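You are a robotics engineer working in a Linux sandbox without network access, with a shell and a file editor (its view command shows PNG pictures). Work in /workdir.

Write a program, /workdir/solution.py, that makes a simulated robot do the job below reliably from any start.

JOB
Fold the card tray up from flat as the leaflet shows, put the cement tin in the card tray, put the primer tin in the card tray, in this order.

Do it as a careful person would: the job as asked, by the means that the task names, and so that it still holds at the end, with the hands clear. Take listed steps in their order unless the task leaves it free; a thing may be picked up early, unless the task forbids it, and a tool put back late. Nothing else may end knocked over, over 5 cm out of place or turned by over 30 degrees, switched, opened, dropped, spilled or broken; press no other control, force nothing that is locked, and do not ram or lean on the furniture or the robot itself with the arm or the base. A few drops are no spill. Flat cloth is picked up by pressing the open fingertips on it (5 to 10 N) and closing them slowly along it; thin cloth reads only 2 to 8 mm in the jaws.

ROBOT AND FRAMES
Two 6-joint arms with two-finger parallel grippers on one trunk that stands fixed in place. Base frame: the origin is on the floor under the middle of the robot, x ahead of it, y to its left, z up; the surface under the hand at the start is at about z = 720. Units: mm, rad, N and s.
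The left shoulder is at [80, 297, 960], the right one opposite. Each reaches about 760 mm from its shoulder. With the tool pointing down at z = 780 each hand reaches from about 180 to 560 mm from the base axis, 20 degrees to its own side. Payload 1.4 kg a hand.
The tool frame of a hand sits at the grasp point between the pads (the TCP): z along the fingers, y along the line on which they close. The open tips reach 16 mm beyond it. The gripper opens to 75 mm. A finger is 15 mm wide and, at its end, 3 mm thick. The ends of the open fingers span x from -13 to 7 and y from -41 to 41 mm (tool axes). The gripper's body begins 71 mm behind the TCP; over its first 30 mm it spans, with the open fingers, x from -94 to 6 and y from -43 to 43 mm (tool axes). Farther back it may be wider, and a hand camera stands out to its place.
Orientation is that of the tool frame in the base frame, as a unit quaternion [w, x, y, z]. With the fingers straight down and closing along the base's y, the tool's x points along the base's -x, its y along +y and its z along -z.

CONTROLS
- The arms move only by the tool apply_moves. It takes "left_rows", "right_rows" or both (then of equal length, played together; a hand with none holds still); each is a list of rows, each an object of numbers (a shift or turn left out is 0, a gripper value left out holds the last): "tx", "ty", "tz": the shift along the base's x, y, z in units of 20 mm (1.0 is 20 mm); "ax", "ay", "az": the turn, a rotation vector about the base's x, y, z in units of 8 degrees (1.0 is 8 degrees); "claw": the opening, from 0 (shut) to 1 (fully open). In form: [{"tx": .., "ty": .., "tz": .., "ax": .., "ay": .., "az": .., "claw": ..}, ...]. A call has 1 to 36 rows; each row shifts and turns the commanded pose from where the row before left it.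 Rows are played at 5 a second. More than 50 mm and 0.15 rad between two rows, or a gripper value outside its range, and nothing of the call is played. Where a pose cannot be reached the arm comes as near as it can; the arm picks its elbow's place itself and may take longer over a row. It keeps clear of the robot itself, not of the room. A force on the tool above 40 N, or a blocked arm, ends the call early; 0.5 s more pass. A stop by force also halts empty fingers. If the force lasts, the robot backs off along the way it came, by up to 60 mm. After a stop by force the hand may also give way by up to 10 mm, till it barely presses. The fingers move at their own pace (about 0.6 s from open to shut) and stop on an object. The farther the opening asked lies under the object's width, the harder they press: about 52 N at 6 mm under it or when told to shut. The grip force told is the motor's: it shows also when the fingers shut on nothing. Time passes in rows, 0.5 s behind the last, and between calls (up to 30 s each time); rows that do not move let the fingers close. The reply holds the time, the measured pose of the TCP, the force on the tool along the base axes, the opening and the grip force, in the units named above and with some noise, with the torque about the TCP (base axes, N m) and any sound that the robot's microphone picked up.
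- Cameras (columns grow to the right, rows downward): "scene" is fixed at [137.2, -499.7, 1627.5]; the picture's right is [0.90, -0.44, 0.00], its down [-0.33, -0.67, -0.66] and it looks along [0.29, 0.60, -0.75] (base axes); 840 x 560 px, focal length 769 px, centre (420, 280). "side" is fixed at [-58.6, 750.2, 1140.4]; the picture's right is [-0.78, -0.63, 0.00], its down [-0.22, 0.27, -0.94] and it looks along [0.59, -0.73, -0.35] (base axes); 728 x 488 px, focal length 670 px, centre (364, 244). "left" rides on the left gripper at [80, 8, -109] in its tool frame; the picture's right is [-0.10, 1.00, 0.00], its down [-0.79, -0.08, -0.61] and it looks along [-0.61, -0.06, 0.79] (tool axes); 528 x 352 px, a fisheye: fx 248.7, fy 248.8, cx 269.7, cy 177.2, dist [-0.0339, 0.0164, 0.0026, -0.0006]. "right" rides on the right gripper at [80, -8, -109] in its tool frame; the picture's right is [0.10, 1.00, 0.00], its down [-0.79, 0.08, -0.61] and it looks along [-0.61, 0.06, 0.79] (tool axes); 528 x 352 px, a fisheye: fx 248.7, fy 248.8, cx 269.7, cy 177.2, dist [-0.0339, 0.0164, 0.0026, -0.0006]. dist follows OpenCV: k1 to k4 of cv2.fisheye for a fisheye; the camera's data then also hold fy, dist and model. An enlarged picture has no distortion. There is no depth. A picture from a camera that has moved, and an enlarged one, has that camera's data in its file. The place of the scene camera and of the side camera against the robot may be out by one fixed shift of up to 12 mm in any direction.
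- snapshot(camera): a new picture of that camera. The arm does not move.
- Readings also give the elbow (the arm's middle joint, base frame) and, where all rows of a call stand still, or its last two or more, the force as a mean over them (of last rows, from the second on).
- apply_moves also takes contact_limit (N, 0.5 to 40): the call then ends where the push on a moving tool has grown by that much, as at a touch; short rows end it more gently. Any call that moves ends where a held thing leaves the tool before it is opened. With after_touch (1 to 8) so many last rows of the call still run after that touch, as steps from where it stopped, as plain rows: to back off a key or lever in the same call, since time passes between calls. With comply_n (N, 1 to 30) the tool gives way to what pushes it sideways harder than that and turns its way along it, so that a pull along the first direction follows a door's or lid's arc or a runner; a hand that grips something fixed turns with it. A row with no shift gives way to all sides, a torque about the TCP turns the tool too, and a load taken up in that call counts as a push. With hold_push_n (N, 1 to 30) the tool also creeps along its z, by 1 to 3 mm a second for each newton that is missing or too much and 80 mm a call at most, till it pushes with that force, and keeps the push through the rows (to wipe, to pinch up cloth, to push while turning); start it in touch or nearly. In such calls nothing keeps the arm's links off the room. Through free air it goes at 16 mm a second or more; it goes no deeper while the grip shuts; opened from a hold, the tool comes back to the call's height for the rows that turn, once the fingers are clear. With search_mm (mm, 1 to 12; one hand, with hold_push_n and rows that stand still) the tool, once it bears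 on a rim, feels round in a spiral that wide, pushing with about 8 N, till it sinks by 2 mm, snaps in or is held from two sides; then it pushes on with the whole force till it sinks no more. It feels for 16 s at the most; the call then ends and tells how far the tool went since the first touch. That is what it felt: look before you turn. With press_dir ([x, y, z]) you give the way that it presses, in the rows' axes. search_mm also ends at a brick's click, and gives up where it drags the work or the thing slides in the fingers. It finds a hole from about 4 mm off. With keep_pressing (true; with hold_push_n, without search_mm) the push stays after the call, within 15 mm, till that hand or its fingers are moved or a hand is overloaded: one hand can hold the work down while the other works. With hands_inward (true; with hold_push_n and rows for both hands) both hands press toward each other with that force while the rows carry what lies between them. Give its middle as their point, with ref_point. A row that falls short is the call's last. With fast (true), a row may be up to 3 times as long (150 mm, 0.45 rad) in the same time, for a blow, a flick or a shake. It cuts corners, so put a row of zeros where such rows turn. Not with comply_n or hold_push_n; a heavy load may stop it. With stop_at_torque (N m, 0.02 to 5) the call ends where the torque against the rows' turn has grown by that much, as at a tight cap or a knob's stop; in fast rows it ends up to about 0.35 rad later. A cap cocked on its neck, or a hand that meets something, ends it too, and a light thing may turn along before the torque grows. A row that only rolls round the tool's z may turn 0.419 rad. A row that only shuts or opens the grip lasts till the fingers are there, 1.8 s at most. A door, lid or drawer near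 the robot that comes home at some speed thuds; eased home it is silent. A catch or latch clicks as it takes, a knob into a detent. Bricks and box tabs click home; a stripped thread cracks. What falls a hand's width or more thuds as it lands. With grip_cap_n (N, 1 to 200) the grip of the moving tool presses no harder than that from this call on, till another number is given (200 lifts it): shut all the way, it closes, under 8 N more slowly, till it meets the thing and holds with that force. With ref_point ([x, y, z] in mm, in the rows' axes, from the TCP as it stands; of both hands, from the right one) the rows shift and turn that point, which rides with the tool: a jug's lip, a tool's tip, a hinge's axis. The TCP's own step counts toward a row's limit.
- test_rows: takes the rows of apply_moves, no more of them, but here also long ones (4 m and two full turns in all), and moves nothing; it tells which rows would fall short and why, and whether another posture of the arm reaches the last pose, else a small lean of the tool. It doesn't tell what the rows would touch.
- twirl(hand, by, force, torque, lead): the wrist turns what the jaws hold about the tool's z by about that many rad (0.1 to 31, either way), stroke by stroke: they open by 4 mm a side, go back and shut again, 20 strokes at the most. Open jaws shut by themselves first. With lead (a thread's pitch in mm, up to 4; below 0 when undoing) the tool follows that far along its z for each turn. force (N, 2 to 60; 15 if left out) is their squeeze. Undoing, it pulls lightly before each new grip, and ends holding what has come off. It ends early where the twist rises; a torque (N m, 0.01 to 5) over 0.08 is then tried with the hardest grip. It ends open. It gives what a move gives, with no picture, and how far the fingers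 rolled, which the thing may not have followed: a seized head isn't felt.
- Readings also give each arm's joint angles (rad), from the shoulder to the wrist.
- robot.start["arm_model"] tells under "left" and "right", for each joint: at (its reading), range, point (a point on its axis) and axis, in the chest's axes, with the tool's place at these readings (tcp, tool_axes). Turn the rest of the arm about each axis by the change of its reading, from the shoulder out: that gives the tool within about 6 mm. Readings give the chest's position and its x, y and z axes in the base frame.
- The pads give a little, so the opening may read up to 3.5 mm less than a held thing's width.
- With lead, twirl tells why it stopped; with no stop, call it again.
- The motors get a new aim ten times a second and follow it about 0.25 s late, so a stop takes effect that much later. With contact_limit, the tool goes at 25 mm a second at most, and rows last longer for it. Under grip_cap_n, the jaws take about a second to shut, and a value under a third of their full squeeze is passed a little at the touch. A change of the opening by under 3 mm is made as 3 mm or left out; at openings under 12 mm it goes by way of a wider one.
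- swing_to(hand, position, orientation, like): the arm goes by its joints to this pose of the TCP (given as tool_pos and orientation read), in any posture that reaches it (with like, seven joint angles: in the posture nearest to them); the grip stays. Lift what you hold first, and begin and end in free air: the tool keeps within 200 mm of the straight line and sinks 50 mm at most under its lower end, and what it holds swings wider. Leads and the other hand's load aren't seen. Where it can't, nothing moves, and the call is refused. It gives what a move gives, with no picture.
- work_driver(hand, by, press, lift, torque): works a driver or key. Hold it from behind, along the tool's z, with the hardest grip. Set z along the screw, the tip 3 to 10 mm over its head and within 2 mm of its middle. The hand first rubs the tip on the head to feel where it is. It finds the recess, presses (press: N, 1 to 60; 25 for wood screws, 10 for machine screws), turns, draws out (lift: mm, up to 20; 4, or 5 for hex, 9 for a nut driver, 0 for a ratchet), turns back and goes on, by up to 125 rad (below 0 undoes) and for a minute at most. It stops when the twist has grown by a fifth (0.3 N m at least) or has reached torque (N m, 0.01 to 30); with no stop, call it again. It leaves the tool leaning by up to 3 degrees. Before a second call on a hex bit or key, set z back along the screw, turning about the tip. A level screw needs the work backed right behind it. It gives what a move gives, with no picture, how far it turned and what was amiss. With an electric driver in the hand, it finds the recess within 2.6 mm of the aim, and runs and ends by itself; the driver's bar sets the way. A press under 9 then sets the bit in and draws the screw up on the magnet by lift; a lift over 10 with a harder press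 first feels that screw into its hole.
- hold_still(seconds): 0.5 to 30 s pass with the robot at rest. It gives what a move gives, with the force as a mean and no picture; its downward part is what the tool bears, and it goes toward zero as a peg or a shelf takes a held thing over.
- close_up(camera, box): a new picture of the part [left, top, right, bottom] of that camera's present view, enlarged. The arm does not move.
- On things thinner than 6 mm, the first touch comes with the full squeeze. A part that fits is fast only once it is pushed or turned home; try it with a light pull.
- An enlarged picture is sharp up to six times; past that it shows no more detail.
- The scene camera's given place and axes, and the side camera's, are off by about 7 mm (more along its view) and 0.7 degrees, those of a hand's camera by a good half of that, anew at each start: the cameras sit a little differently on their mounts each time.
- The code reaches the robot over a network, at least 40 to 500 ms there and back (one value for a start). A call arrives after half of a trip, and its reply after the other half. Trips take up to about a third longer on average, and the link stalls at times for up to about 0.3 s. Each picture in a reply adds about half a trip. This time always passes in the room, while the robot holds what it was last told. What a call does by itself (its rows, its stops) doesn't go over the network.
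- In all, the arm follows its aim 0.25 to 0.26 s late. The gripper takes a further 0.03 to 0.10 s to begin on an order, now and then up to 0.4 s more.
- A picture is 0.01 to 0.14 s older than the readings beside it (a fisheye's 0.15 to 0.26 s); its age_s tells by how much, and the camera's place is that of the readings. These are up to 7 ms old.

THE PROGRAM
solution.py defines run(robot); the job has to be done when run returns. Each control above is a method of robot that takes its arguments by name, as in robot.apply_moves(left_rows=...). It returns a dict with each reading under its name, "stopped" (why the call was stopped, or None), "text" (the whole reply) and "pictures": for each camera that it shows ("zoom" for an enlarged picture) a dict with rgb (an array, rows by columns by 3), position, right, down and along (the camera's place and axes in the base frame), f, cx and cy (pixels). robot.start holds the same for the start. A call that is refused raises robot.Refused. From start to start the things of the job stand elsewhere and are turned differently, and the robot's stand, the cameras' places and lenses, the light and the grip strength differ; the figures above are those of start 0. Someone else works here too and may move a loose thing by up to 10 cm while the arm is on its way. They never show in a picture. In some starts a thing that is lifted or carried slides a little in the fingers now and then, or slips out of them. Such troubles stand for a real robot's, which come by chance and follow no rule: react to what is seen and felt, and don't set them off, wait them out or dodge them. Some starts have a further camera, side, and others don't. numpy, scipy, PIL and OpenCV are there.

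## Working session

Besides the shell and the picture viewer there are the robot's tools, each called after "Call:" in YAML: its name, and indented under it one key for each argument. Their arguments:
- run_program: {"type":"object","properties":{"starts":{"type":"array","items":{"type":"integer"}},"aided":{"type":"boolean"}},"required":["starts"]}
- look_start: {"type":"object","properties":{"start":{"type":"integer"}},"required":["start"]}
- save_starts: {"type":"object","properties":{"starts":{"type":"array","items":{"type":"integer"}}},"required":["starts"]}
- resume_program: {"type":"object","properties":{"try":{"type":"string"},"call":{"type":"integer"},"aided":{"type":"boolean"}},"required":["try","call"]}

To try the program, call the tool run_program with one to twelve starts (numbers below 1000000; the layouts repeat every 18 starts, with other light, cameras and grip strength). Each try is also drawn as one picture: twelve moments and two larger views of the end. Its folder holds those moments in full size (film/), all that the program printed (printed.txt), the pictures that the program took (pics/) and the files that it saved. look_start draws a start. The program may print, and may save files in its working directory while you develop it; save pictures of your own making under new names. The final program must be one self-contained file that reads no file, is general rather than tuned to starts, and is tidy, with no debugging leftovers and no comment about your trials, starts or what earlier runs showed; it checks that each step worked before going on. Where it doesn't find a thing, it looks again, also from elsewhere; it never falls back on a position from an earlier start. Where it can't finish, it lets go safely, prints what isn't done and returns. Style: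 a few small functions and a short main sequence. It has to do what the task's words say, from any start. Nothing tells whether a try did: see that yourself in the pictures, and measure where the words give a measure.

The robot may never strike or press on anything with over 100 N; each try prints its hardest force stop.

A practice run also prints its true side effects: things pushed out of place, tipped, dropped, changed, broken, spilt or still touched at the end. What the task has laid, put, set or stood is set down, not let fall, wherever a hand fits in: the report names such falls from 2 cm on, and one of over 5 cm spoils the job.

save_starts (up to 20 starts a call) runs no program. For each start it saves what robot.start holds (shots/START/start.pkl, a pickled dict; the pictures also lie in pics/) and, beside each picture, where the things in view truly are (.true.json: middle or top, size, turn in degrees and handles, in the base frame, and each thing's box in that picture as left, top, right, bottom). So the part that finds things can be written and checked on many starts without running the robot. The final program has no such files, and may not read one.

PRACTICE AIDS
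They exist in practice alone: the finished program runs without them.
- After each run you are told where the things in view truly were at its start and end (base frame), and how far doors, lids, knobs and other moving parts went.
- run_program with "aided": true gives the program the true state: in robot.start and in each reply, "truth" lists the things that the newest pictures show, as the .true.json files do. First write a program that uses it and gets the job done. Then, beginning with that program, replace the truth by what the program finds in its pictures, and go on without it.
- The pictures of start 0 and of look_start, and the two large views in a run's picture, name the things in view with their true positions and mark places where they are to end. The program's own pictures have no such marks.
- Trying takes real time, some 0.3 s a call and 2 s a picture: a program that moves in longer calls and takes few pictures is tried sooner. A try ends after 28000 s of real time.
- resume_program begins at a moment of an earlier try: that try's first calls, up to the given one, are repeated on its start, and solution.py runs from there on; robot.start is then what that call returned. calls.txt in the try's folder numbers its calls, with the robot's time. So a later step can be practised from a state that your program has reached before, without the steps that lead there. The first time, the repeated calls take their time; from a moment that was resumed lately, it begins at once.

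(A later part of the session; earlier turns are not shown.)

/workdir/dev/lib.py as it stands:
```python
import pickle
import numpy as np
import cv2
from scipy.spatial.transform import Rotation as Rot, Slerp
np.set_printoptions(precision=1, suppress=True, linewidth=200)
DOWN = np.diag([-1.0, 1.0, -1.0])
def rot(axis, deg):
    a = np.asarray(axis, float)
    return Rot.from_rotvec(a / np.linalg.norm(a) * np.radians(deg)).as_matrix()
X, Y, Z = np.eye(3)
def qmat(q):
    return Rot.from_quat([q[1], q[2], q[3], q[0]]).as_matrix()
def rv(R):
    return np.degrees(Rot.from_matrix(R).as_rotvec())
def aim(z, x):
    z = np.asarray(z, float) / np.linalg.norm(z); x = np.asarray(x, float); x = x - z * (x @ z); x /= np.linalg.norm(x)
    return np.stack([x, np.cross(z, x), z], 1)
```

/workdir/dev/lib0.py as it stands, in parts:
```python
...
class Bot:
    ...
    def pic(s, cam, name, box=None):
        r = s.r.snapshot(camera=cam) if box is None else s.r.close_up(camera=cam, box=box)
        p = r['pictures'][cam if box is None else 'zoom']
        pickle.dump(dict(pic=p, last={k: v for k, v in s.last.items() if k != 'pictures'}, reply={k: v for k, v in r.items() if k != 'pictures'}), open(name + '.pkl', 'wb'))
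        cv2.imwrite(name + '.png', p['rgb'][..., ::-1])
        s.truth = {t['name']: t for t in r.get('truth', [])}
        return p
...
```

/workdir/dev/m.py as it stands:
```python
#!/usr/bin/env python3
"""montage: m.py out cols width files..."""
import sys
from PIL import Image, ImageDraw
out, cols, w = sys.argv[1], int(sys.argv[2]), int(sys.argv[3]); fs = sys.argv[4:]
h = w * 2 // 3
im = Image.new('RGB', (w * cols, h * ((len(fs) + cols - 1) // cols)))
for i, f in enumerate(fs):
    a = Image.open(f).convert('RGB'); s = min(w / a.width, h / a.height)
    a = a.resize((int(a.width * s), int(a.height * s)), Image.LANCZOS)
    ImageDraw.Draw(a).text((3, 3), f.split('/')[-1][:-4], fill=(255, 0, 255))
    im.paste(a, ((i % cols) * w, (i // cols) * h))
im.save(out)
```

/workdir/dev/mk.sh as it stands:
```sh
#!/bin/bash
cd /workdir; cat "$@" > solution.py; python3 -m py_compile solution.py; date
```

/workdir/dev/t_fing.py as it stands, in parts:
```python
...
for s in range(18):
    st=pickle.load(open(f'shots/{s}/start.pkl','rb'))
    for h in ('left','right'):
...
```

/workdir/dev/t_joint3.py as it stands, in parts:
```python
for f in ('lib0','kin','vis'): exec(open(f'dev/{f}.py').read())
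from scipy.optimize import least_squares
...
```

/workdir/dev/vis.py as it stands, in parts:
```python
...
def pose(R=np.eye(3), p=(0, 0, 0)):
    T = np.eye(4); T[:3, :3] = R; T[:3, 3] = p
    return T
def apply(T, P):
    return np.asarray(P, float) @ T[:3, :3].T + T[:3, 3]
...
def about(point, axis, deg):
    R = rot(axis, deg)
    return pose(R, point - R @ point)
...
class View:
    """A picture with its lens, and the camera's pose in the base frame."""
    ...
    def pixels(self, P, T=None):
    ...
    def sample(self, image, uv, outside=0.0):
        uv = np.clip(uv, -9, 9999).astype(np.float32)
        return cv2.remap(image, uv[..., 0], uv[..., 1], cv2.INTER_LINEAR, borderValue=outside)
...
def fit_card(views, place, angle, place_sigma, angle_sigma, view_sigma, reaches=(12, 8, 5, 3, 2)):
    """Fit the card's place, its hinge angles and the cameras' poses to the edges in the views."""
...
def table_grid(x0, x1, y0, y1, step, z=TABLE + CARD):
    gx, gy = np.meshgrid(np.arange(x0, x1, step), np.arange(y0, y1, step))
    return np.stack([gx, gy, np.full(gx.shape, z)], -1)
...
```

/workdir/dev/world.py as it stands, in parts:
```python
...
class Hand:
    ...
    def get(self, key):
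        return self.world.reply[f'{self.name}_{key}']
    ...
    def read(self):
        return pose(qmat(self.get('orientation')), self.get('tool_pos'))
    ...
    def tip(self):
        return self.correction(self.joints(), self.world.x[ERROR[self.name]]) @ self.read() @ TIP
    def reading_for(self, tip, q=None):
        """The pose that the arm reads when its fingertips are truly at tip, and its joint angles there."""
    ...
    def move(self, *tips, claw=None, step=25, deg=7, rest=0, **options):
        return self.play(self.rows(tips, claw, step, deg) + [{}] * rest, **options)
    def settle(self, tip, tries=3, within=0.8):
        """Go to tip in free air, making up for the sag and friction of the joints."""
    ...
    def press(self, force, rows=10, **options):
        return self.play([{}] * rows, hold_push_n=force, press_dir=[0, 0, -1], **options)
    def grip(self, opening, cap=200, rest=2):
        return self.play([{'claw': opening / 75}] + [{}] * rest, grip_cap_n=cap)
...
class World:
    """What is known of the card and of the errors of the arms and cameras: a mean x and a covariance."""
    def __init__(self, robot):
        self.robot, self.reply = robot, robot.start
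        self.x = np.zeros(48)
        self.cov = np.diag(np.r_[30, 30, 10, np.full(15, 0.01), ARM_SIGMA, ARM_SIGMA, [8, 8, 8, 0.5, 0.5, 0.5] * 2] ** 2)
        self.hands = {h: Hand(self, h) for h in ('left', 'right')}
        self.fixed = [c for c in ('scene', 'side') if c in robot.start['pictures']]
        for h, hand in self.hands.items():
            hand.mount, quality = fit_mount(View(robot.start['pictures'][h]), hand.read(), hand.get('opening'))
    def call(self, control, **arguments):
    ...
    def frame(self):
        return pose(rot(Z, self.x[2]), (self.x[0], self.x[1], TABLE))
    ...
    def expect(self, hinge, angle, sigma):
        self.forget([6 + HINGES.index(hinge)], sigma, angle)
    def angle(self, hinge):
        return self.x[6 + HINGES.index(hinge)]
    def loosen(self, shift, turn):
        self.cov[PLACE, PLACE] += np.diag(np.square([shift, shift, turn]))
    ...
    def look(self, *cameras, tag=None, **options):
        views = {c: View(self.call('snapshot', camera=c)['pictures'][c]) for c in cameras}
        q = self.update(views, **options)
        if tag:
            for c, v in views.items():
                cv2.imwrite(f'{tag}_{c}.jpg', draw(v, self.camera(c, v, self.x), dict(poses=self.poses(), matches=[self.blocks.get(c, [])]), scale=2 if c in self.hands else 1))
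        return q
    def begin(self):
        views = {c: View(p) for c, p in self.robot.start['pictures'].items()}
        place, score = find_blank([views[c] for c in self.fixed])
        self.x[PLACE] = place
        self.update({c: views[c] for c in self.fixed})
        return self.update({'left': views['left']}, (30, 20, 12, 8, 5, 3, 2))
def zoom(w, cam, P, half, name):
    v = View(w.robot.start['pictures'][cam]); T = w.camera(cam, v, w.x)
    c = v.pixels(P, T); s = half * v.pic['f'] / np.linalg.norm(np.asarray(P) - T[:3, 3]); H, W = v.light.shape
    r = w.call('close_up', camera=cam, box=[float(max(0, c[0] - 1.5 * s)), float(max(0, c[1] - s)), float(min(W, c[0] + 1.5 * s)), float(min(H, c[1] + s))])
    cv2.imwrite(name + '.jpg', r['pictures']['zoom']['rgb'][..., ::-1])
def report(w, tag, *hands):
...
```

View /workdir/dev/t.png

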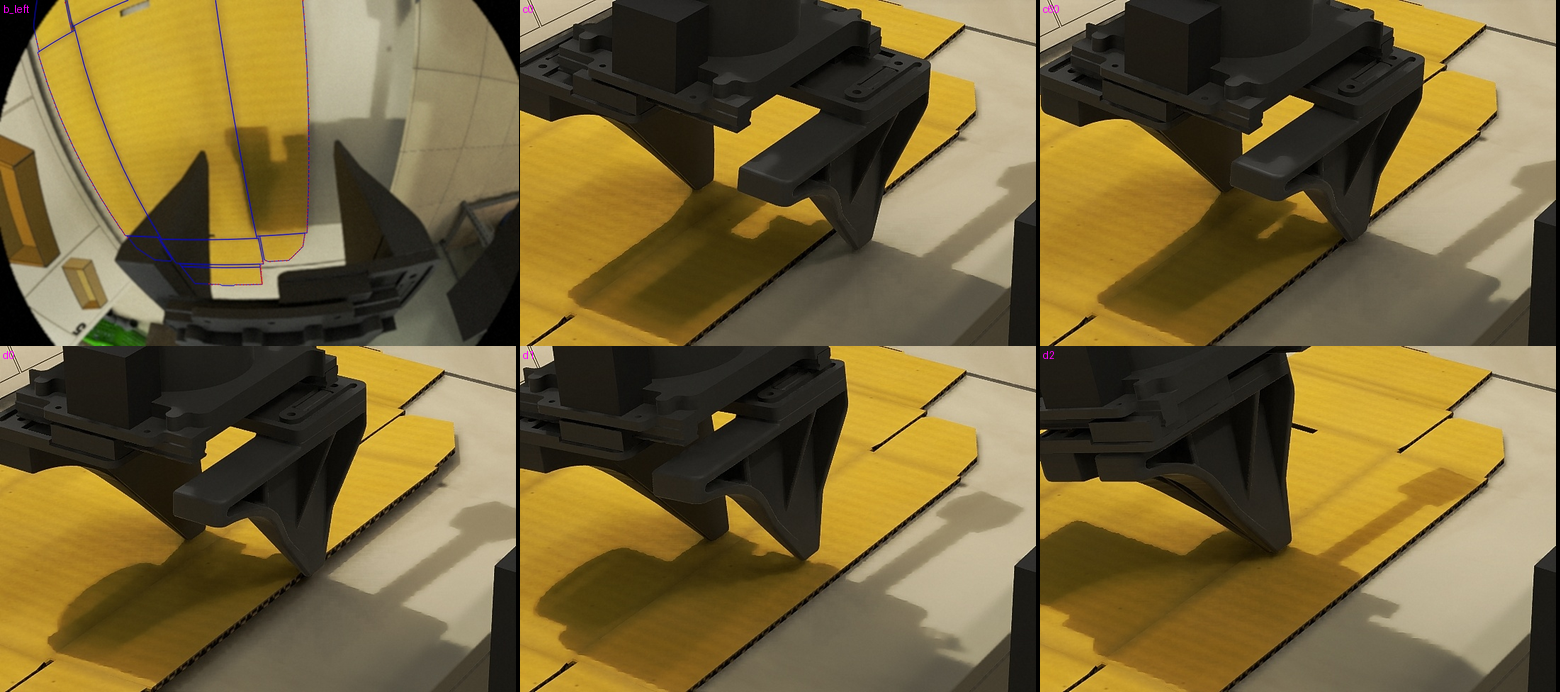

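```bash
cd /workdir && cat > dev/e6.py <<'EOF'
def run(robot):
    w = World(robot); w.begin(); L = w.hands['left']
    F = lambda u, v, h, R: w.frame() @ pose(R, (u, v, h))
    R0 = aim(-Z, -X)
    def see(tag):
        zoom(w, 'side', apply(w.frame(), (0, 75, 20)), 70, tag); report(w, tag, L)
    L.move(F(0, 80, 120, R0), rest=2); w.look('left')
    for k, (push, cap, top, speed) in enumerate(((20, 12, 15, 3), (20, 12, 25, 5), (25, 20, 35, 5))):
        L.move(F(0, 72, 45, R0), claw=75, rest=2); w.loosen(10, 3); w.expect(('wall', 1), 10, 10); w.look('left', tag='b'); print('wall', w.angle(('wall', 1)))
        L.settle(F(0, 72, 8, rot(X, -2) @ R0))
        L.press(push); report(w, 'pressed', L)
        L.grip(50, cap=cap, rest=4); print(L.get('gripper_force')); see('c%d' % k)
        start = L.tip(); o = L.get('opening')
        pivot = start[:3, 3] - w.frame()[:3, 1] * o / 2
        L.move(*[about(pivot, w.frame()[:3, 0], a) @ start for a in np.arange(speed, top + 1, speed)], hold_push_n=push, press_dir=[0, 0, -1]); see('d%d' % k)
        L.grip(75); see('e%d' % k)
        L.move(pose(p=(0, 0, 20)) @ L.tip()); see('f%d' % k)
EOF
dev/mk.sh dev/lib.py dev/kin.py dev/vis.py dev/world.py dev/e6.py
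```

```text
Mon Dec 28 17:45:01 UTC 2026
```

Call:
run_program:
  starts: [17]
  aided: true

```text
start 17: the program ran to its end; ended at 63 s after 44 calls; force stops 0; side effects: sales tray is still touched; picture: runs/009_start17/film.png
truly, at the start (base frame, mm): card tray middle [421.0, 262.0, 721.0], turned -91.0 degrees; cement tin middle [475.0, -132.0, 764.0], turned 69.0 degrees; card tray inside top [425.0, 262.0, 723.0], turned -91.0 degrees; primer tin middle [382.0, -96.0, 764.0], turned 69.0 degrees; blue t-shirt middle [463.0, -406.0, 765.0], its own corners (two of the hem, then the upper outer ends) [[563.0, -450.0, 722.0], [530.0, -431.0, 721.0], [560.0, -366.0, 750.0], [560.0, -381.0, 724.0]], the middle of its top edge [405.0, -384.0, 798.0], 12% lying open; card tray front wall middle [345.0, 263.0, 721.0], turned to -0.0 degrees (shut 90.0, open 0.0); card tray right front ear middle [345.0, 136.0, 721.0], turned to 0.0 degrees (shut 90.0, open 0.0); card tray right outer wall middle [419.0, 129.0, 721.0], turned to 0.0 degrees (shut 90.0, open 0.0); card tray right wall top middle [418.0, 102.0, 721.0], turned to -0.0 degrees (shut 90.0, open 0.0); card tray left front ear middle [349.0, 390.0, 721.0], turned to 0.0 degrees (shut 90.0, open 0.0); card tray right inner wall middle [418.0, 75.0, 721.0], turned to -0.0 degrees (shut 90.0, open 0.0); card tray back wall middle [497.0, 260.0, 721.0], turned to -0.0 degrees (shut 90.0, open 0.0); card tray right back ear middle [493.0, 133.0, 721.0], turned to 0.0 degrees (shut 90.0, open 0.0); card tray left outer wall middle [423.0, 394.0, 721.0], turned to 0.0 degrees (shut 90.0, open 0.0); card tray left wall top middle [424.0, 421.0, 721.0], turned to -0.0 degrees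 (shut 90.0, open 0.0); card tray left back ear middle [497.0, 387.0, 721.0], turned to 0.0 degrees (shut 90.0, open 0.0)
truly, at the end (base frame, mm): card tray middle [420.0, 261.0, 721.0], turned -91.0 degrees; cement tin middle [475.0, -132.0, 764.0], turned 69.0 degrees; card tray inside top [424.0, 261.0, 723.0], turned -91.0 degrees; primer tin middle [382.0, -96.0, 764.0], turned 69.0 degrees; card tray front wall middle [345.0, 262.0, 728.0], turned to 15.5 degrees (shut 90.0, open 0.0); card tray right front ear middle [345.0, 135.0, 728.0], turned to 0.0 degrees (shut 90.0, open 0.0); card tray left front ear middle [348.0, 389.0, 728.0], turned to 0.0 degrees (shut 90.0, open 0.0); card tray back wall middle [496.0, 260.0, 722.0], turned to 0.1 degrees (shut 90.0, open 0.0); card tray right outer wall middle [418.0, 129.0, 722.0], turned to 0.0 degrees (shut 90.0, open 0.0); card tray left outer wall middle [422.0, 394.0, 722.0], turned to 0.0 degrees (shut 90.0, open 0.0); card tray right wall top middle [418.0, 101.0, 722.0], turned to -0.0 degrees (shut 90.0, open 0.0); card tray left wall top middle [422.0, 421.0, 722.0], turned to -0.0 degrees (shut 90.0, open 0.0); card tray right back ear middle [492.0, 133.0, 722.0], turned to 0.0 degrees (shut 90.0, open 0.0); blue t-shirt middle [463.0, -406.0, 765.0], its own corners (two of the hem, then the upper outer ends) [[563.0, -450.0, 722.0], [530.0, -431.0, 721.0], [560.0, -366.0, 750.0], [560.0, -381.0, 724.0]], the middle of its top edge [405.0, -384.0, 798.0], 12% lying open; card tray left back ear middle [496.0, 387.0, 722.0], turned to 0.0 degrees (shut 90.0, open 0.0); card tray right inner wall middle [417.0, 75.0, 722.0], turned to -0.0 degrees (shut 90.0, open 0.0)
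truly, parts that move: card tray front wall turns from 90 (shut) to 0 (open) degrees: -0 at the start, -0 to 15.5 on the way, 15.5 at the end; card tray right front ear turns from 90 (shut) to 0 (open) degrees: 0 at the start, 0 to 0 on the way, 0 at the end; card tray right outer wall turns from 90 (shut) to 0 (open) degrees: 0 at the start, 0 to 0 on the way, 0 at the end; card tray right wall top turns from 90 (shut) to 0 (open) degrees: -0 at the start, -0 to -0 on the way, -0 at the end; card tray left front ear turns from 90 (shut) to 0 (open) degrees: 0 at the start, 0 to 0 on the way, 0 at the end; card tray right inner wall turns from 90 (shut) to 0 (open) degrees: -0 at the start, -0 to -0 on the way, -0 at the end; card tray back wall turns from 90 (shut) to 0 (open) degrees: -0 at the start, -0 to 0.1 on the way, 0.1 at the end; card tray right back ear turns from 90 (shut) to 0 (open) degrees: 0 at the start, 0 to 0 on the way, 0 at the end
wall -0.26368024480651103
pressed [421.0, 262.0, 721.0] -91.0 t0  | l [-0.  70.8  0.1] z[ -1.  -2. -57.] F[-7.  4. 20.] o74.6
9.0
c0 [420.0, 261.0, 721.0] -91.0 t0  | l [-0.2 67.8  0.2] z[ -1.  -3. -57.] F[-6.  4. 19.] o65.5
d0 [420.0, 261.0, 721.0] -91.0 t0  | l [-0.5 61.7  7.3] z[ -2.  12. -56.] F[ 0.  5. 16.] o51.5
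e0 [420.0, 261.0, 721.0] -91.0 t0  | l [-0.4 71.6 10.8] z[ -2.  14. -56.] F[-3.  3. 18.] o74.1
f0 [420.0, 261.0, 721.0] -91.0 t0  | l [-0.7 73.6 12.1] z[ -2.  14. -56.] F[1. 1. 2.] o74.6
wall -0.5627028247612587
pressed [420.0, 261.0, 721.0] -91.0 t0  | l [-0.5 71.9  0.4] z[ -1.  -2. -57.] F[-9.  3. 21.] o74.1
14.1
c1 [420.0, 261.0, 721.0] -91.0 t0  | l [-0.7 67.3  0.4] z[ -2.  -2. -57.] F[-4.  3. 20.] o63.2
d1 [419.0, 261.0, 721.0] -91.0 t0 fw=1 | l [-0.3 60.  12.3] z[ -2.  22. -53.] F[ 3.  0. 11.] o50.4
e1 [419.0, 261.0, 721.0] -91.0 t0 fw=1 | l [-0.7 70.2 18.2] z[ -2.  24. -52.] F[ 1.  2. 14.] o73.8
f1 [419.0, 261.0, 721.0] -91.0 t0 fw=1 | l [-1.  72.4 19.6] z[ -2.  24. -52.] F[-3.  1.  6.] o74.4
wall 0.8731155224491101
pressed [420.0, 261.0, 721.0] -91.0 t0 fw=1 | l [-1.2 71.4  0.2] z[ -1.  -2. -57.] F[-8.  4. 26.] o73.8
17.0
c2 [420.0, 261.0, 721.0] -91.0 t0 fw=1 | l [-1.1 66.9  0.4] z[ -2.  -3. -57.] F[-6.  4. 24.] o64.0
d2 [420.0, 261.0, 721.0] -91.0 t0 fw=15 | l [-1.2 62.3 17.4] z[ -3.  32. -47.] F[-2.  2. 15.] o49.9
e2 [420.0, 261.0, 721.0] -91.0 t0 fw=15 | l [-1.2 70.6 25. ] z[ -3.  34. -46.] F[ 2.  3. 17.] o74.1
f2 [420.0, 261.0, 721.0] -91.0 t0 fw=15 | l [-1.7 72.2 27.3] z[ -2.  34. -46.] F[7. 3. 6.] o74.6
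```

```bash
cd /workdir/runs/009_start17; ../../dev/m.py ../../dev/t.png 3 520 c0.jpg d0.jpg d1.jpg c2.jpg d2.jpg f2.jpg
```

```text
(no output)
```

View /workdir/dev/t.png

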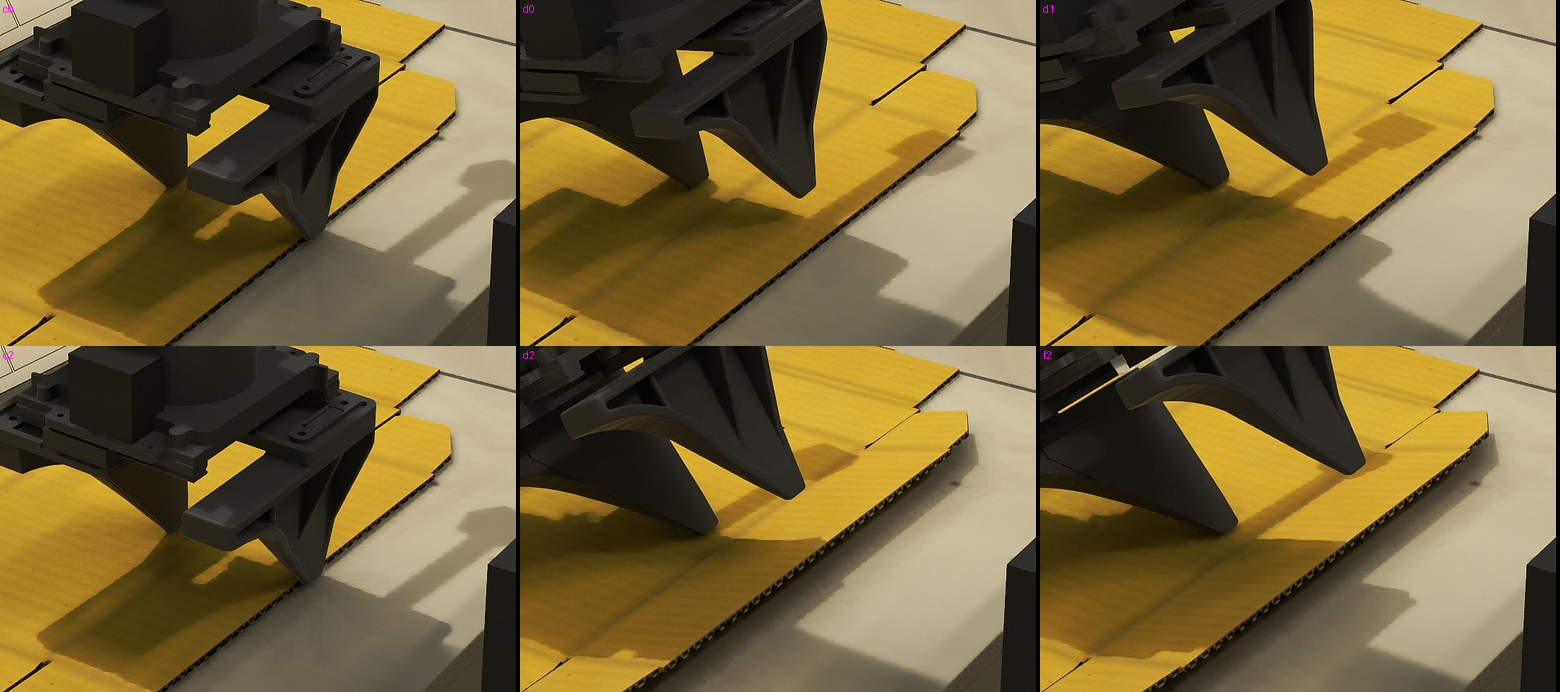

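```bash
cd /workdir
cat > dev/e7.py <<'EOF'
def run(robot):
    w = World(robot); w.begin(); L = w.hands['left']; R = w.hands['right']
    F = lambda u, v, h, M: w.frame() @ pose(M, (u, v, h))
    def see(tag):
        zoom(w, 'side', apply(w.frame(), (60, 60, 20)), 90, tag); report(w, tag, L)
    RR = aim((0.55, -0.25, -1), (-1, 0.3, 0))
    R.move(pose(DOWN, (300, -300, 950)))
    R.move(F(-85, 0, 130, RR), rest=2); print(w.look('right', reaches=(30, 20, 12, 8, 5, 3, 2)))
    R.move(F(-85, 0, 30, RR), claw=0, rest=2); w.look('right')
    R.move(F(-85, 0, 8, RR)); R.press(20, keep_pressing=True); report(w, 'hold', R)
    RL = aim((-0.15, -0.3, -1), -X)
    G = lambda v, h: F(80, v, h, RL) @ pose(p=(0, -20, 0)) if RL[1, 1] > 0 else F(80, v, h, RL) @ pose(p=(0, 20, 0))
    L.move(G(106, 100), claw=40, rest=2); w.loosen(3, 1); w.look('left')
    L.move(G(106, 20), rest=2); print(w.look('left'))
    L.settle(G(104, 6)); L.press(3); report(w, 'planted', L)
    L.move(G(85, (np.linalg.inv(w.frame()) @ L.tip() @ pose(p=(0, 20 if RL[1, 1] > 0 else -20, 0)))[2, 3]), step=3, hold_push_n=2, press_dir=[0, 0, -1]); see('a')
    L.aim = L.reading_for(G(85, 0))[0]
    L.move(*[G(53 + 33 * np.cos(a), 33 * np.sin(a) + 2) for a in np.radians(np.arange(15, 61, 15))]); see('b')
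    for a in (60, 90, 110, 130, 150):
        t = np.radians(a)
        L.move(G(53 + 30 * np.cos(t), 30 * np.sin(t) + 2), step=4); see('c%d' % a)
        L.move(G(90, 15), step=6); see('d%d' % a)
    w.call('hold_still', seconds=30); see('e')
EOF
dev/mk.sh dev/lib.py dev/kin.py dev/vis.py dev/world.py dev/e7.py
```

```text
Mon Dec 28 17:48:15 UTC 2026
```

Call:
run_program:
  starts: [6]
  aided: true

```text
start 6: the program ran to its end; ended at 88 s after 41 calls; force stops 0; side effects: sales tray is still touched; picture: runs/010_start6/film.png
truly, at the start (base frame, mm): card tray middle [444.0, 86.0, 721.0], turned -84.0 degrees; cement tin middle [438.0, -319.0, 764.0], turned 29.0 degrees; card tray inside top [448.0, 87.0, 723.0], turned -84.0 degrees; primer tin middle [389.0, -232.0, 764.0], turned 29.0 degrees; blue t-shirt middle [463.0, -556.0, 765.0], its own corners (two of the hem, then the upper outer ends) [[563.0, -600.0, 722.0], [530.0, -581.0, 721.0], [560.0, -516.0, 750.0], [560.0, -531.0, 724.0]], the middle of its top edge [405.0, -534.0, 798.0], 12% lying open; card tray left inner wall middle [424.0, 272.0, 721.0], turned to -0.0 degrees (shut 90.0, open 0.0); card tray left wall top middle [427.0, 245.0, 721.0], turned to -0.0 degrees (shut 90.0, open 0.0); card tray left front ear middle [357.0, 205.0, 721.0], turned to 0.0 degrees (shut 90.0, open 0.0); tin board middle [413.0, -275.0, 724.0], turned 29.0 degrees; card tray left outer wall middle [430.0, 218.0, 721.0], turned to 0.0 degrees (shut 90.0, open 0.0); card tray left back ear middle [504.0, 221.0, 721.0], turned to 0.0 degrees (shut 90.0, open 0.0)
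truly, at the end (base frame, mm): card tray middle [455.0, 97.0, 721.0], turned -85.0 degrees; cement tin middle [438.0, -319.0, 764.0], turned 29.0 degrees; card tray inside top [459.0, 97.0, 723.0], turned -85.0 degrees; primer tin middle [389.0, -232.0, 764.0], turned 29.0 degrees; card tray right outer wall middle [468.0, -35.0, 722.0], turned to 0.0 degrees (shut 90.0, open 0.0); card tray left front ear middle [369.0, 216.0, 722.0], turned to 0.0 degrees (shut 90.0, open 0.0); card tray right wall top middle [470.0, -63.0, 722.0], turned to -0.0 degrees (shut 90.0, open 0.0); card tray right back ear middle [541.0, -23.0, 722.0], turned to 0.0 degrees (shut 90.0, open 0.0); card tray right front ear middle [393.0, -37.0, 722.0], turned to 0.0 degrees (shut 90.0, open 0.0); card tray front wall middle [380.0, 89.0, 721.0], turned to 0.0 degrees (shut 90.0, open 0.0); card tray right inner wall middle [473.0, -89.0, 722.0], turned to -0.0 degrees (shut 90.0, open 0.0); card tray left outer wall middle [443.0, 228.0, 722.0], turned to 0.0 degrees (shut 90.0, open 0.0); card tray left wall top middle [440.0, 256.0, 722.0], turned to -0.0 degrees (shut 90.0, open 0.0); card tray back wall middle [530.0, 104.0, 722.0], turned to 0.2 degrees (shut 90.0, open 0.0); card tray left inner wall middle [438.0, 282.0, 722.0], turned to -0.0 degrees (shut 90.0, open 0.0); card tray left back ear middle [517.0, 230.0, 722.0], turned to 0.0 degrees (shut 90.0, open 0.0)
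truly, parts that move: card tray left inner wall turns from 90 (shut) to 0 (open) degrees: -0 at the start, -0 to -0 on the way, -0 at the end; card tray left wall top turns from 90 (shut) to 0 (open) degrees: -0 at the start, -0 to -0 on the way, -0 at the end; card tray left front ear turns from 90 (shut) to 0 (open) degrees: 0 at the start, 0 to 0 on the way, 0 at the end; card tray left outer wall turns from 90 (shut) to 0 (open) degrees: 0 at the start, 0 to 0 on the way, 0 at the end; card tray left back ear turns from 90 (shut) to 0 (open) degrees: 0 at the start, 0 to 0 on the way, 0 at the end; card tray right inner wall turns from 90 (shut) to 0 (open) degrees: -0 at the start, -0 to -0 on the way, -0 at the end; card tray right front ear turns from 90 (shut) to 0 (open) degrees: 0 at the start, 0 to 0.1 on the way, 0 at the end; card tray right wall top turns from 90 (shut) to 0 (open) degrees: -0 at the start, -0 to -0 on the way, -0 at the end
{'right': (180, 264)}
hold [450.0, 92.0, 721.0] -84.0 t0  | r [-79.   -7.4   3.7] z[ 28. -13. -48.] F[-7. -7. 16.] o0.0
{'left': (120, 224)}
planted [453.0, 95.0, 721.0] -84.0 t0  | l [80.3 85.4  6.5] z[ -8. -16. -54.] F[-4.  2.  6.] o40.0
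a [454.0, 95.0, 721.0] -85.0 t0  | l [77.5 72.1  8.7] z[ -9. -15. -55.] F[-2.  1.  5.] o40.0
b [454.0, 95.0, 721.0] -85.0 t0  | l [79.3 52.5 34. ] z[ -8. -16. -54.] F[-1. -0. -1.] o40.0
c60 [454.0, 95.0, 721.0] -85.0 t0  | l [78.7 50.4 34. ] z[ -8. -16. -54.] F[-2.  1.  2.] o40.0
d60 [454.0, 95.0, 721.0] -85.0 t0  | l [80.8 69.9 21.9] z[ -8. -16. -54.] F[-1. -1.  2.] o40.0
c90 [454.0, 95.0, 721.0] -85.0 t0  | l [79.9 34.8 38.7] z[ -8. -16. -54.] F[ 0.  1. -0.] o40.0
d90 [454.0, 95.0, 721.0] -85.0 t0  | l [80.  72.1 19.6] z[ -8. -16. -55.] F[ 3.  0. -2.] o40.0
c110 [454.0, 95.0, 721.0] -85.0 t0  | l [80.  24.  37.2] z[ -8. -16. -54.] F[-2. -0.  1.] o40.0
d110 [454.0, 95.0, 721.0] -85.0 t0  | l [79.9 72.6 20.1] z[ -8. -16. -55.] F[ 1.  0. -1.] o40.0
c130 [454.0, 95.0, 721.0] -85.0 t0  | l [78.6 14.8 32.5] z[ -8. -16. -54.] F[-1.  0.  1.] o40.0
d130 [454.0, 96.0, 721.0] -85.0 t0  | l [79.5 72.7 19.8] z[ -8. -16. -55.] F[ 1.  1. -0.] o40.0
c150 [454.0, 96.0, 721.0] -85.0 t0  | l [80.3  8.9 25. ] z[ -8. -16. -54.] F[-1.  0.  0.] o40.0
d150 [454.0, 96.0, 721.0] -85.0 t0  | l [81.4 73.1 21.1] z[ -8. -16. -55.] F[ 2. -1. -2.] o40.0
e [455.0, 97.0, 721.0] -85.0 t0  | l [80.8 74.1 20.9] z[ -8. -16. -55.] F[ 0. -0. -1.] o40.0
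```

```bash
cd /workdir
cat > dev/e8.py <<'EOF'
def run(robot):
    w = World(robot); w.begin(); L = w.hands['left']
    F = lambda u, v, h, R: w.frame() @ pose(R, (u, v, h))
    R0 = aim(-Z, -X); W = ('wall', 1)
    def see(tag):
        zoom(w, 'side', apply(w.frame(), (0, 60, 20)), 70, tag); report(w, tag, L)
    L.move(F(0, 80, 120, R0), rest=2); w.look('left')
    guess = 0
    for k, (push, cap, top) in enumerate(((25, 20, 32), (15, 10, 30))):
        L.move(F(0, 69, 50, R0), claw=75, rest=2); w.loosen(5, 2); w.expect(W, guess, 10); w.look('left', tag='b'); print('wall', w.angle(W))
        L.settle(F(0, 69, 8, rot(X, -2) @ R0))
        L.press(push); report(w, 'pressed', L)
        L.grip(30, cap=cap, rest=4); print(L.get('gripper_force')); see('c%d' % k)
        start = L.tip(); o = L.get('opening')
        pivot = start[:3, 3] - w.frame()[:3, 1] * o / 2
        for part in np.array_split(np.arange(4, top + 1, 4), 3):
            L.move(*[about(pivot, w.frame()[:3, 0], a) @ start for a in part], hold_push_n=push, press_dir=[0, 0, -1]); see('d%d_%d' % (k, part[-1]))
        L.move(pose(p=(0, 0, 12)) @ L.tip(), claw=75); see('f%d' % k)
        guess = w.truth['card tray front wall']['now']
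    L.move(F(0, 72, 60, R0), claw=75, rest=2); w.loosen(5, 2); w.expect(W, guess, 10); w.look('left', tag='b'); print('wall', w.angle(W))
    L.settle(F(0, 66, 8, R0)); L.press(6)
    for o in (55, 40, 25, 10, 0):
        L.grip(o, cap=15, rest=3); see('g%d' % o)
EOF
dev/mk.sh dev/lib.py dev/kin.py dev/vis.py dev/world.py dev/e8.py
```

```text
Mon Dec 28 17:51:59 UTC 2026
```

Call:
run_program:
  starts: [17]
  aided: true

```text
start 17: the program ran to its end; ended at 77 s after 49 calls; force stops 0; side effects: sales tray front is still touched; picture: runs/011_start17/film.png
truly, at the start (base frame, mm): card tray middle [421.0, 262.0, 721.0], turned -91.0 degrees; cement tin middle [475.0, -132.0, 764.0], turned 69.0 degrees; card tray inside top [425.0, 262.0, 723.0], turned -91.0 degrees; primer tin middle [382.0, -96.0, 764.0], turned 69.0 degrees; blue t-shirt middle [463.0, -406.0, 765.0], its own corners (two of the hem, then the upper outer ends) [[563.0, -450.0, 722.0], [530.0, -431.0, 721.0], [560.0, -366.0, 750.0], [560.0, -381.0, 724.0]], the middle of its top edge [405.0, -384.0, 798.0], 12% lying open; card tray front wall middle [345.0, 263.0, 721.0], turned to -0.0 degrees (shut 90.0, open 0.0); card tray right front ear middle [345.0, 136.0, 721.0], turned to 0.0 degrees (shut 90.0, open 0.0); card tray right outer wall middle [419.0, 129.0, 721.0], turned to 0.0 degrees (shut 90.0, open 0.0); card tray right wall top middle [418.0, 102.0, 721.0], turned to -0.0 degrees (shut 90.0, open 0.0); card tray left front ear middle [349.0, 390.0, 721.0], turned to 0.0 degrees (shut 90.0, open 0.0); card tray right inner wall middle [418.0, 75.0, 721.0], turned to -0.0 degrees (shut 90.0, open 0.0); card tray back wall middle [497.0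, 260.0, 721.0], turned to -0.0 degrees (shut 90.0, open 0.0); card tray right back ear middle [493.0, 133.0, 721.0], turned to 0.0 degrees (shut 90.0, open 0.0); card tray left outer wall middle [423.0, 394.0, 721.0], turned to 0.0 degrees (shut 90.0, open 0.0); card tray left wall top middle [424.0, 421.0, 721.0], turned to -0.0 degrees (shut 90.0, open 0.0); card tray left back ear middle [497.0, 387.0, 721.0], turned to 0.0 degrees (shut 90.0, open 0.0)
truly, at the end (base frame, mm): card tray middle [434.0, 261.0, 721.0], turned -91.0 degrees; cement tin middle [475.0, -132.0, 764.0], turned 69.0 degrees; card tray inside top [438.0, 261.0, 723.0], turned -91.0 degrees; primer tin middle [382.0, -96.0, 764.0], turned 69.0 degrees; card tray front wall middle [358.0, 262.0, 726.0], turned to 10.0 degrees (shut 90.0, open 0.0); card tray right front ear middle [359.0, 135.0, 725.0], turned to 0.0 degrees (shut 90.0, open 0.0); card tray left front ear middle [361.0, 389.0, 725.0], turned to 0.0 degrees (shut 90.0, open 0.0); card tray right outer wall middle [432.0, 128.0, 721.0], turned to 0.0 degrees (shut 90.0, open 0.0); card tray back wall middle [509.0, 260.0, 722.0], turned to 0.0 degrees (shut 90.0, open 0.0); card tray left outer wall middle [435.0, 393.0, 722.0], turned to 0.0 degrees (shut 90.0, open 0.0); card tray right wall top middle [432.0, 101.0, 722.0], turned to -0.0 degrees (shut 90.0, open 0.0); card tray left wall top middle [436.0, 421.0, 722.0], turned to -0.0 degrees (shut 90.0, open 0.0); blue t-shirt middle [463.0, -406.0, 765.0], its own corners (two of the hem, then the upper outer ends) [[563.0, -450.0, 722.0], [530.0, -431.0, 721.0], [560.0, -366.0, 750.0], [560.0, -381.0, 724.0]], the middle of its top edge [405.0, -384.0, 798.0],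 12% lying open; card tray right back ear middle [506.0, 133.0, 722.0], turned to 0.0 degrees (shut 90.0, open 0.0); card tray left back ear middle [509.0, 387.0, 722.0], turned to 0.1 degrees (shut 90.0, open 0.0); card tray right inner wall middle [432.0, 74.0, 722.0], turned to 0.0 degrees (shut 90.0, open 0.0)
truly, parts that move: card tray front wall turns from 90 (shut) to 0 (open) degrees: -0 at the start, -0 to 18.4 on the way, 10 at the end; card tray right front ear turns from 90 (shut) to 0 (open) degrees: 0 at the start, 0 to 0 on the way, 0 at the end; card tray right outer wall turns from 90 (shut) to 0 (open) degrees: 0 at the start, 0 to 0.1 on the way, 0 at the end; card tray right wall top turns from 90 (shut) to 0 (open) degrees: -0 at the start, -0 to -0 on the way, -0 at the end; card tray left front ear turns from 90 (shut) to 0 (open) degrees: 0 at the start, 0 to 0 on the way, 0 at the end; card tray right inner wall turns from 90 (shut) to 0 (open) degrees: -0 at the start, -0 to -0 on the way, 0 at the end; card tray back wall turns from 90 (shut) to 0 (open) degrees: -0 at the start, -0 to -0 on the way, 0 at the end; card tray right back ear turns from 90 (shut) to 0 (open) degrees: 0 at the start, 0 to 0 on the way, 0 at the end
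wall -0.9781052648903654
pressed [421.0, 262.0, 721.0] -91.0 t0  | l [-0.4 68.  -0.5] z[ -1.  -2. -57.] F[-9.  3. 26.] o74.4
16.5
c0 [421.0, 262.0, 721.0] -91.0 t0  | l [-0.9 65.4 -0.5] z[ -1.  -3. -57.] F[-7.  3. 24.] o68.1
d0_12 [421.0, 262.0, 721.0] -91.0 t0 fw=18 | l [-0.6 64.3  7. ] z[ -2.  10. -56.] F[-7.  3. 21.] o67.1
d0_24 [421.0, 262.0, 721.0] -91.0 t0 fw=6 | l [-1.1 59.3 11.2] z[ -1.  21. -53.] F[ 2.  5. 16.] o53.8
d0_32 [420.0, 262.0, 721.0] -91.0 t0 fw=6 | l [-0.9 51.4 10.2] z[ -1.  27. -51.] F[ 6.  2. 15.] o34.3
f0 [420.0, 262.0, 721.0] -91.0 t0 fw=6 | l [-1.  67.3 21.1] z[ -1.  30. -49.] F[ 1.  1. 15.] o74.1
wall 6.280189092453117
pressed [420.0, 262.0, 721.0] -91.0 t0 fw=6 | l [-0.5 70.   1. ] z[ -1.  -2. -57.] F[-6.  2. 16.] o74.1
11.0
c1 [420.0, 261.0, 721.0] -91.0 t0 fw=6 | l [-0.9 66.6  0.8] z[ -1.  -3. -57.] F[-5.  2. 15.] o64.2
d1_12 [421.0, 261.0, 721.0] -91.0 t0 fw=16 | l [-1.1 66.3  7.4] z[ -2.  10. -56.] F[-4.  3. 13.] o60.1
d1_20 [421.0, 261.0, 721.0] -91.0 t0 fw=8 | l [-1.3 60.8  9.2] z[ -1.  17. -55.] F[3. 2. 9.] o43.7
d1_28 [420.0, 261.0, 721.0] -91.0 t0 fw=8 | l [-1.2 57.8  9.8] z[ -1.  24. -52.] F[-1.  2. 11.] o30.7
f1 [421.0, 261.0, 721.0] -91.0 t0 fw=8 | l [-1.4 73.9 21.4] z[ -1.  27. -50.] F[3. 1. 9.] o74.4
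wall 7.5661419535725605
g55 [429.0, 261.0, 721.0] -91.0 t0 fw=9 | l [-1.7 62.4  2.5] z[ -0.  -1. -57.] F[-2.  1.  7.] o56.4
g40 [434.0, 261.0, 721.0] -91.0 t0 fw=10 | l [-1.9 64.   2.9] z[ -1.  -0. -57.] F[-4.  1.  8.] o43.2
g25 [434.0, 261.0, 721.0] -91.0 t0 fw=10 | l [-1.9 64.   2.9] z[ -1.  -0. -57.] F[-3.  1.  9.] o43.2
g10 [434.0, 261.0, 721.0] -91.0 t0 fw=10 | l [-2.1 63.9  2.9] z[ -1.  -0. -57.] F[-2.  1.  9.] o43.2
g0 [434.0, 261.0, 721.0] -91.0 t0 fw=10 | l [-2.1 63.9  2.9] z[ -1.  -0. -57.] F[-2.  1.  8.] o43.2
```

```bash
cd /workdir
cat > dev/t_top.py <<'EOF'
for f in ('lib','kin','vis'): exec(open(f'dev/{f}.py').read())
import json
ims=[]
for s,c in ((6,'scene'),(7,'scene'),(0,'scene'),(15,'scene')):
    st=pickle.load(open(f'shots/{s}/start.pkl','rb'))
    tr={t['name']:t for cc in ('scene','left','side') for t in json.load(open(f'shots/{s}/pics/000_{cc}.true.json'))['things']}['card tray']
    true=np.r_[tr['centre'][:2],tr['yaw']%180]; v=View(st['pictures'][c])
    f=fit_card([v],true,{},[0,0,0],{},[[10,10,10,1,1,1]],(20,12,8,5,3,2))
    g=table_grid(150,800,-450,850,1.6,720); im=v.sample(v.pic['rgb'][...,::-1].copy(),v.pixels(g,f['cams'][0]))
    for x in range(200,800,100): cv2.line(im,(int((x-150)/1.6),0),(int((x-150)/1.6),999),(255,0,0)); cv2.putText(im,str(x),(int((x-150)/1.6),12),0,.4,(0,0,255))
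    for y in range(-400,850,100): cv2.line(im,(0,int((y+450)/1.6)),(999,int((y+450)/1.6)),(255,0,0)); cv2.putText(im,str(y),(0,int((y+450)/1.6)),0,.4,(0,0,255))
    ims.append(im)
cv2.imwrite('dev/t.png',np.hstack(ims))
EOF
python3 dev/t_top.py
```

```text
(no output)
```

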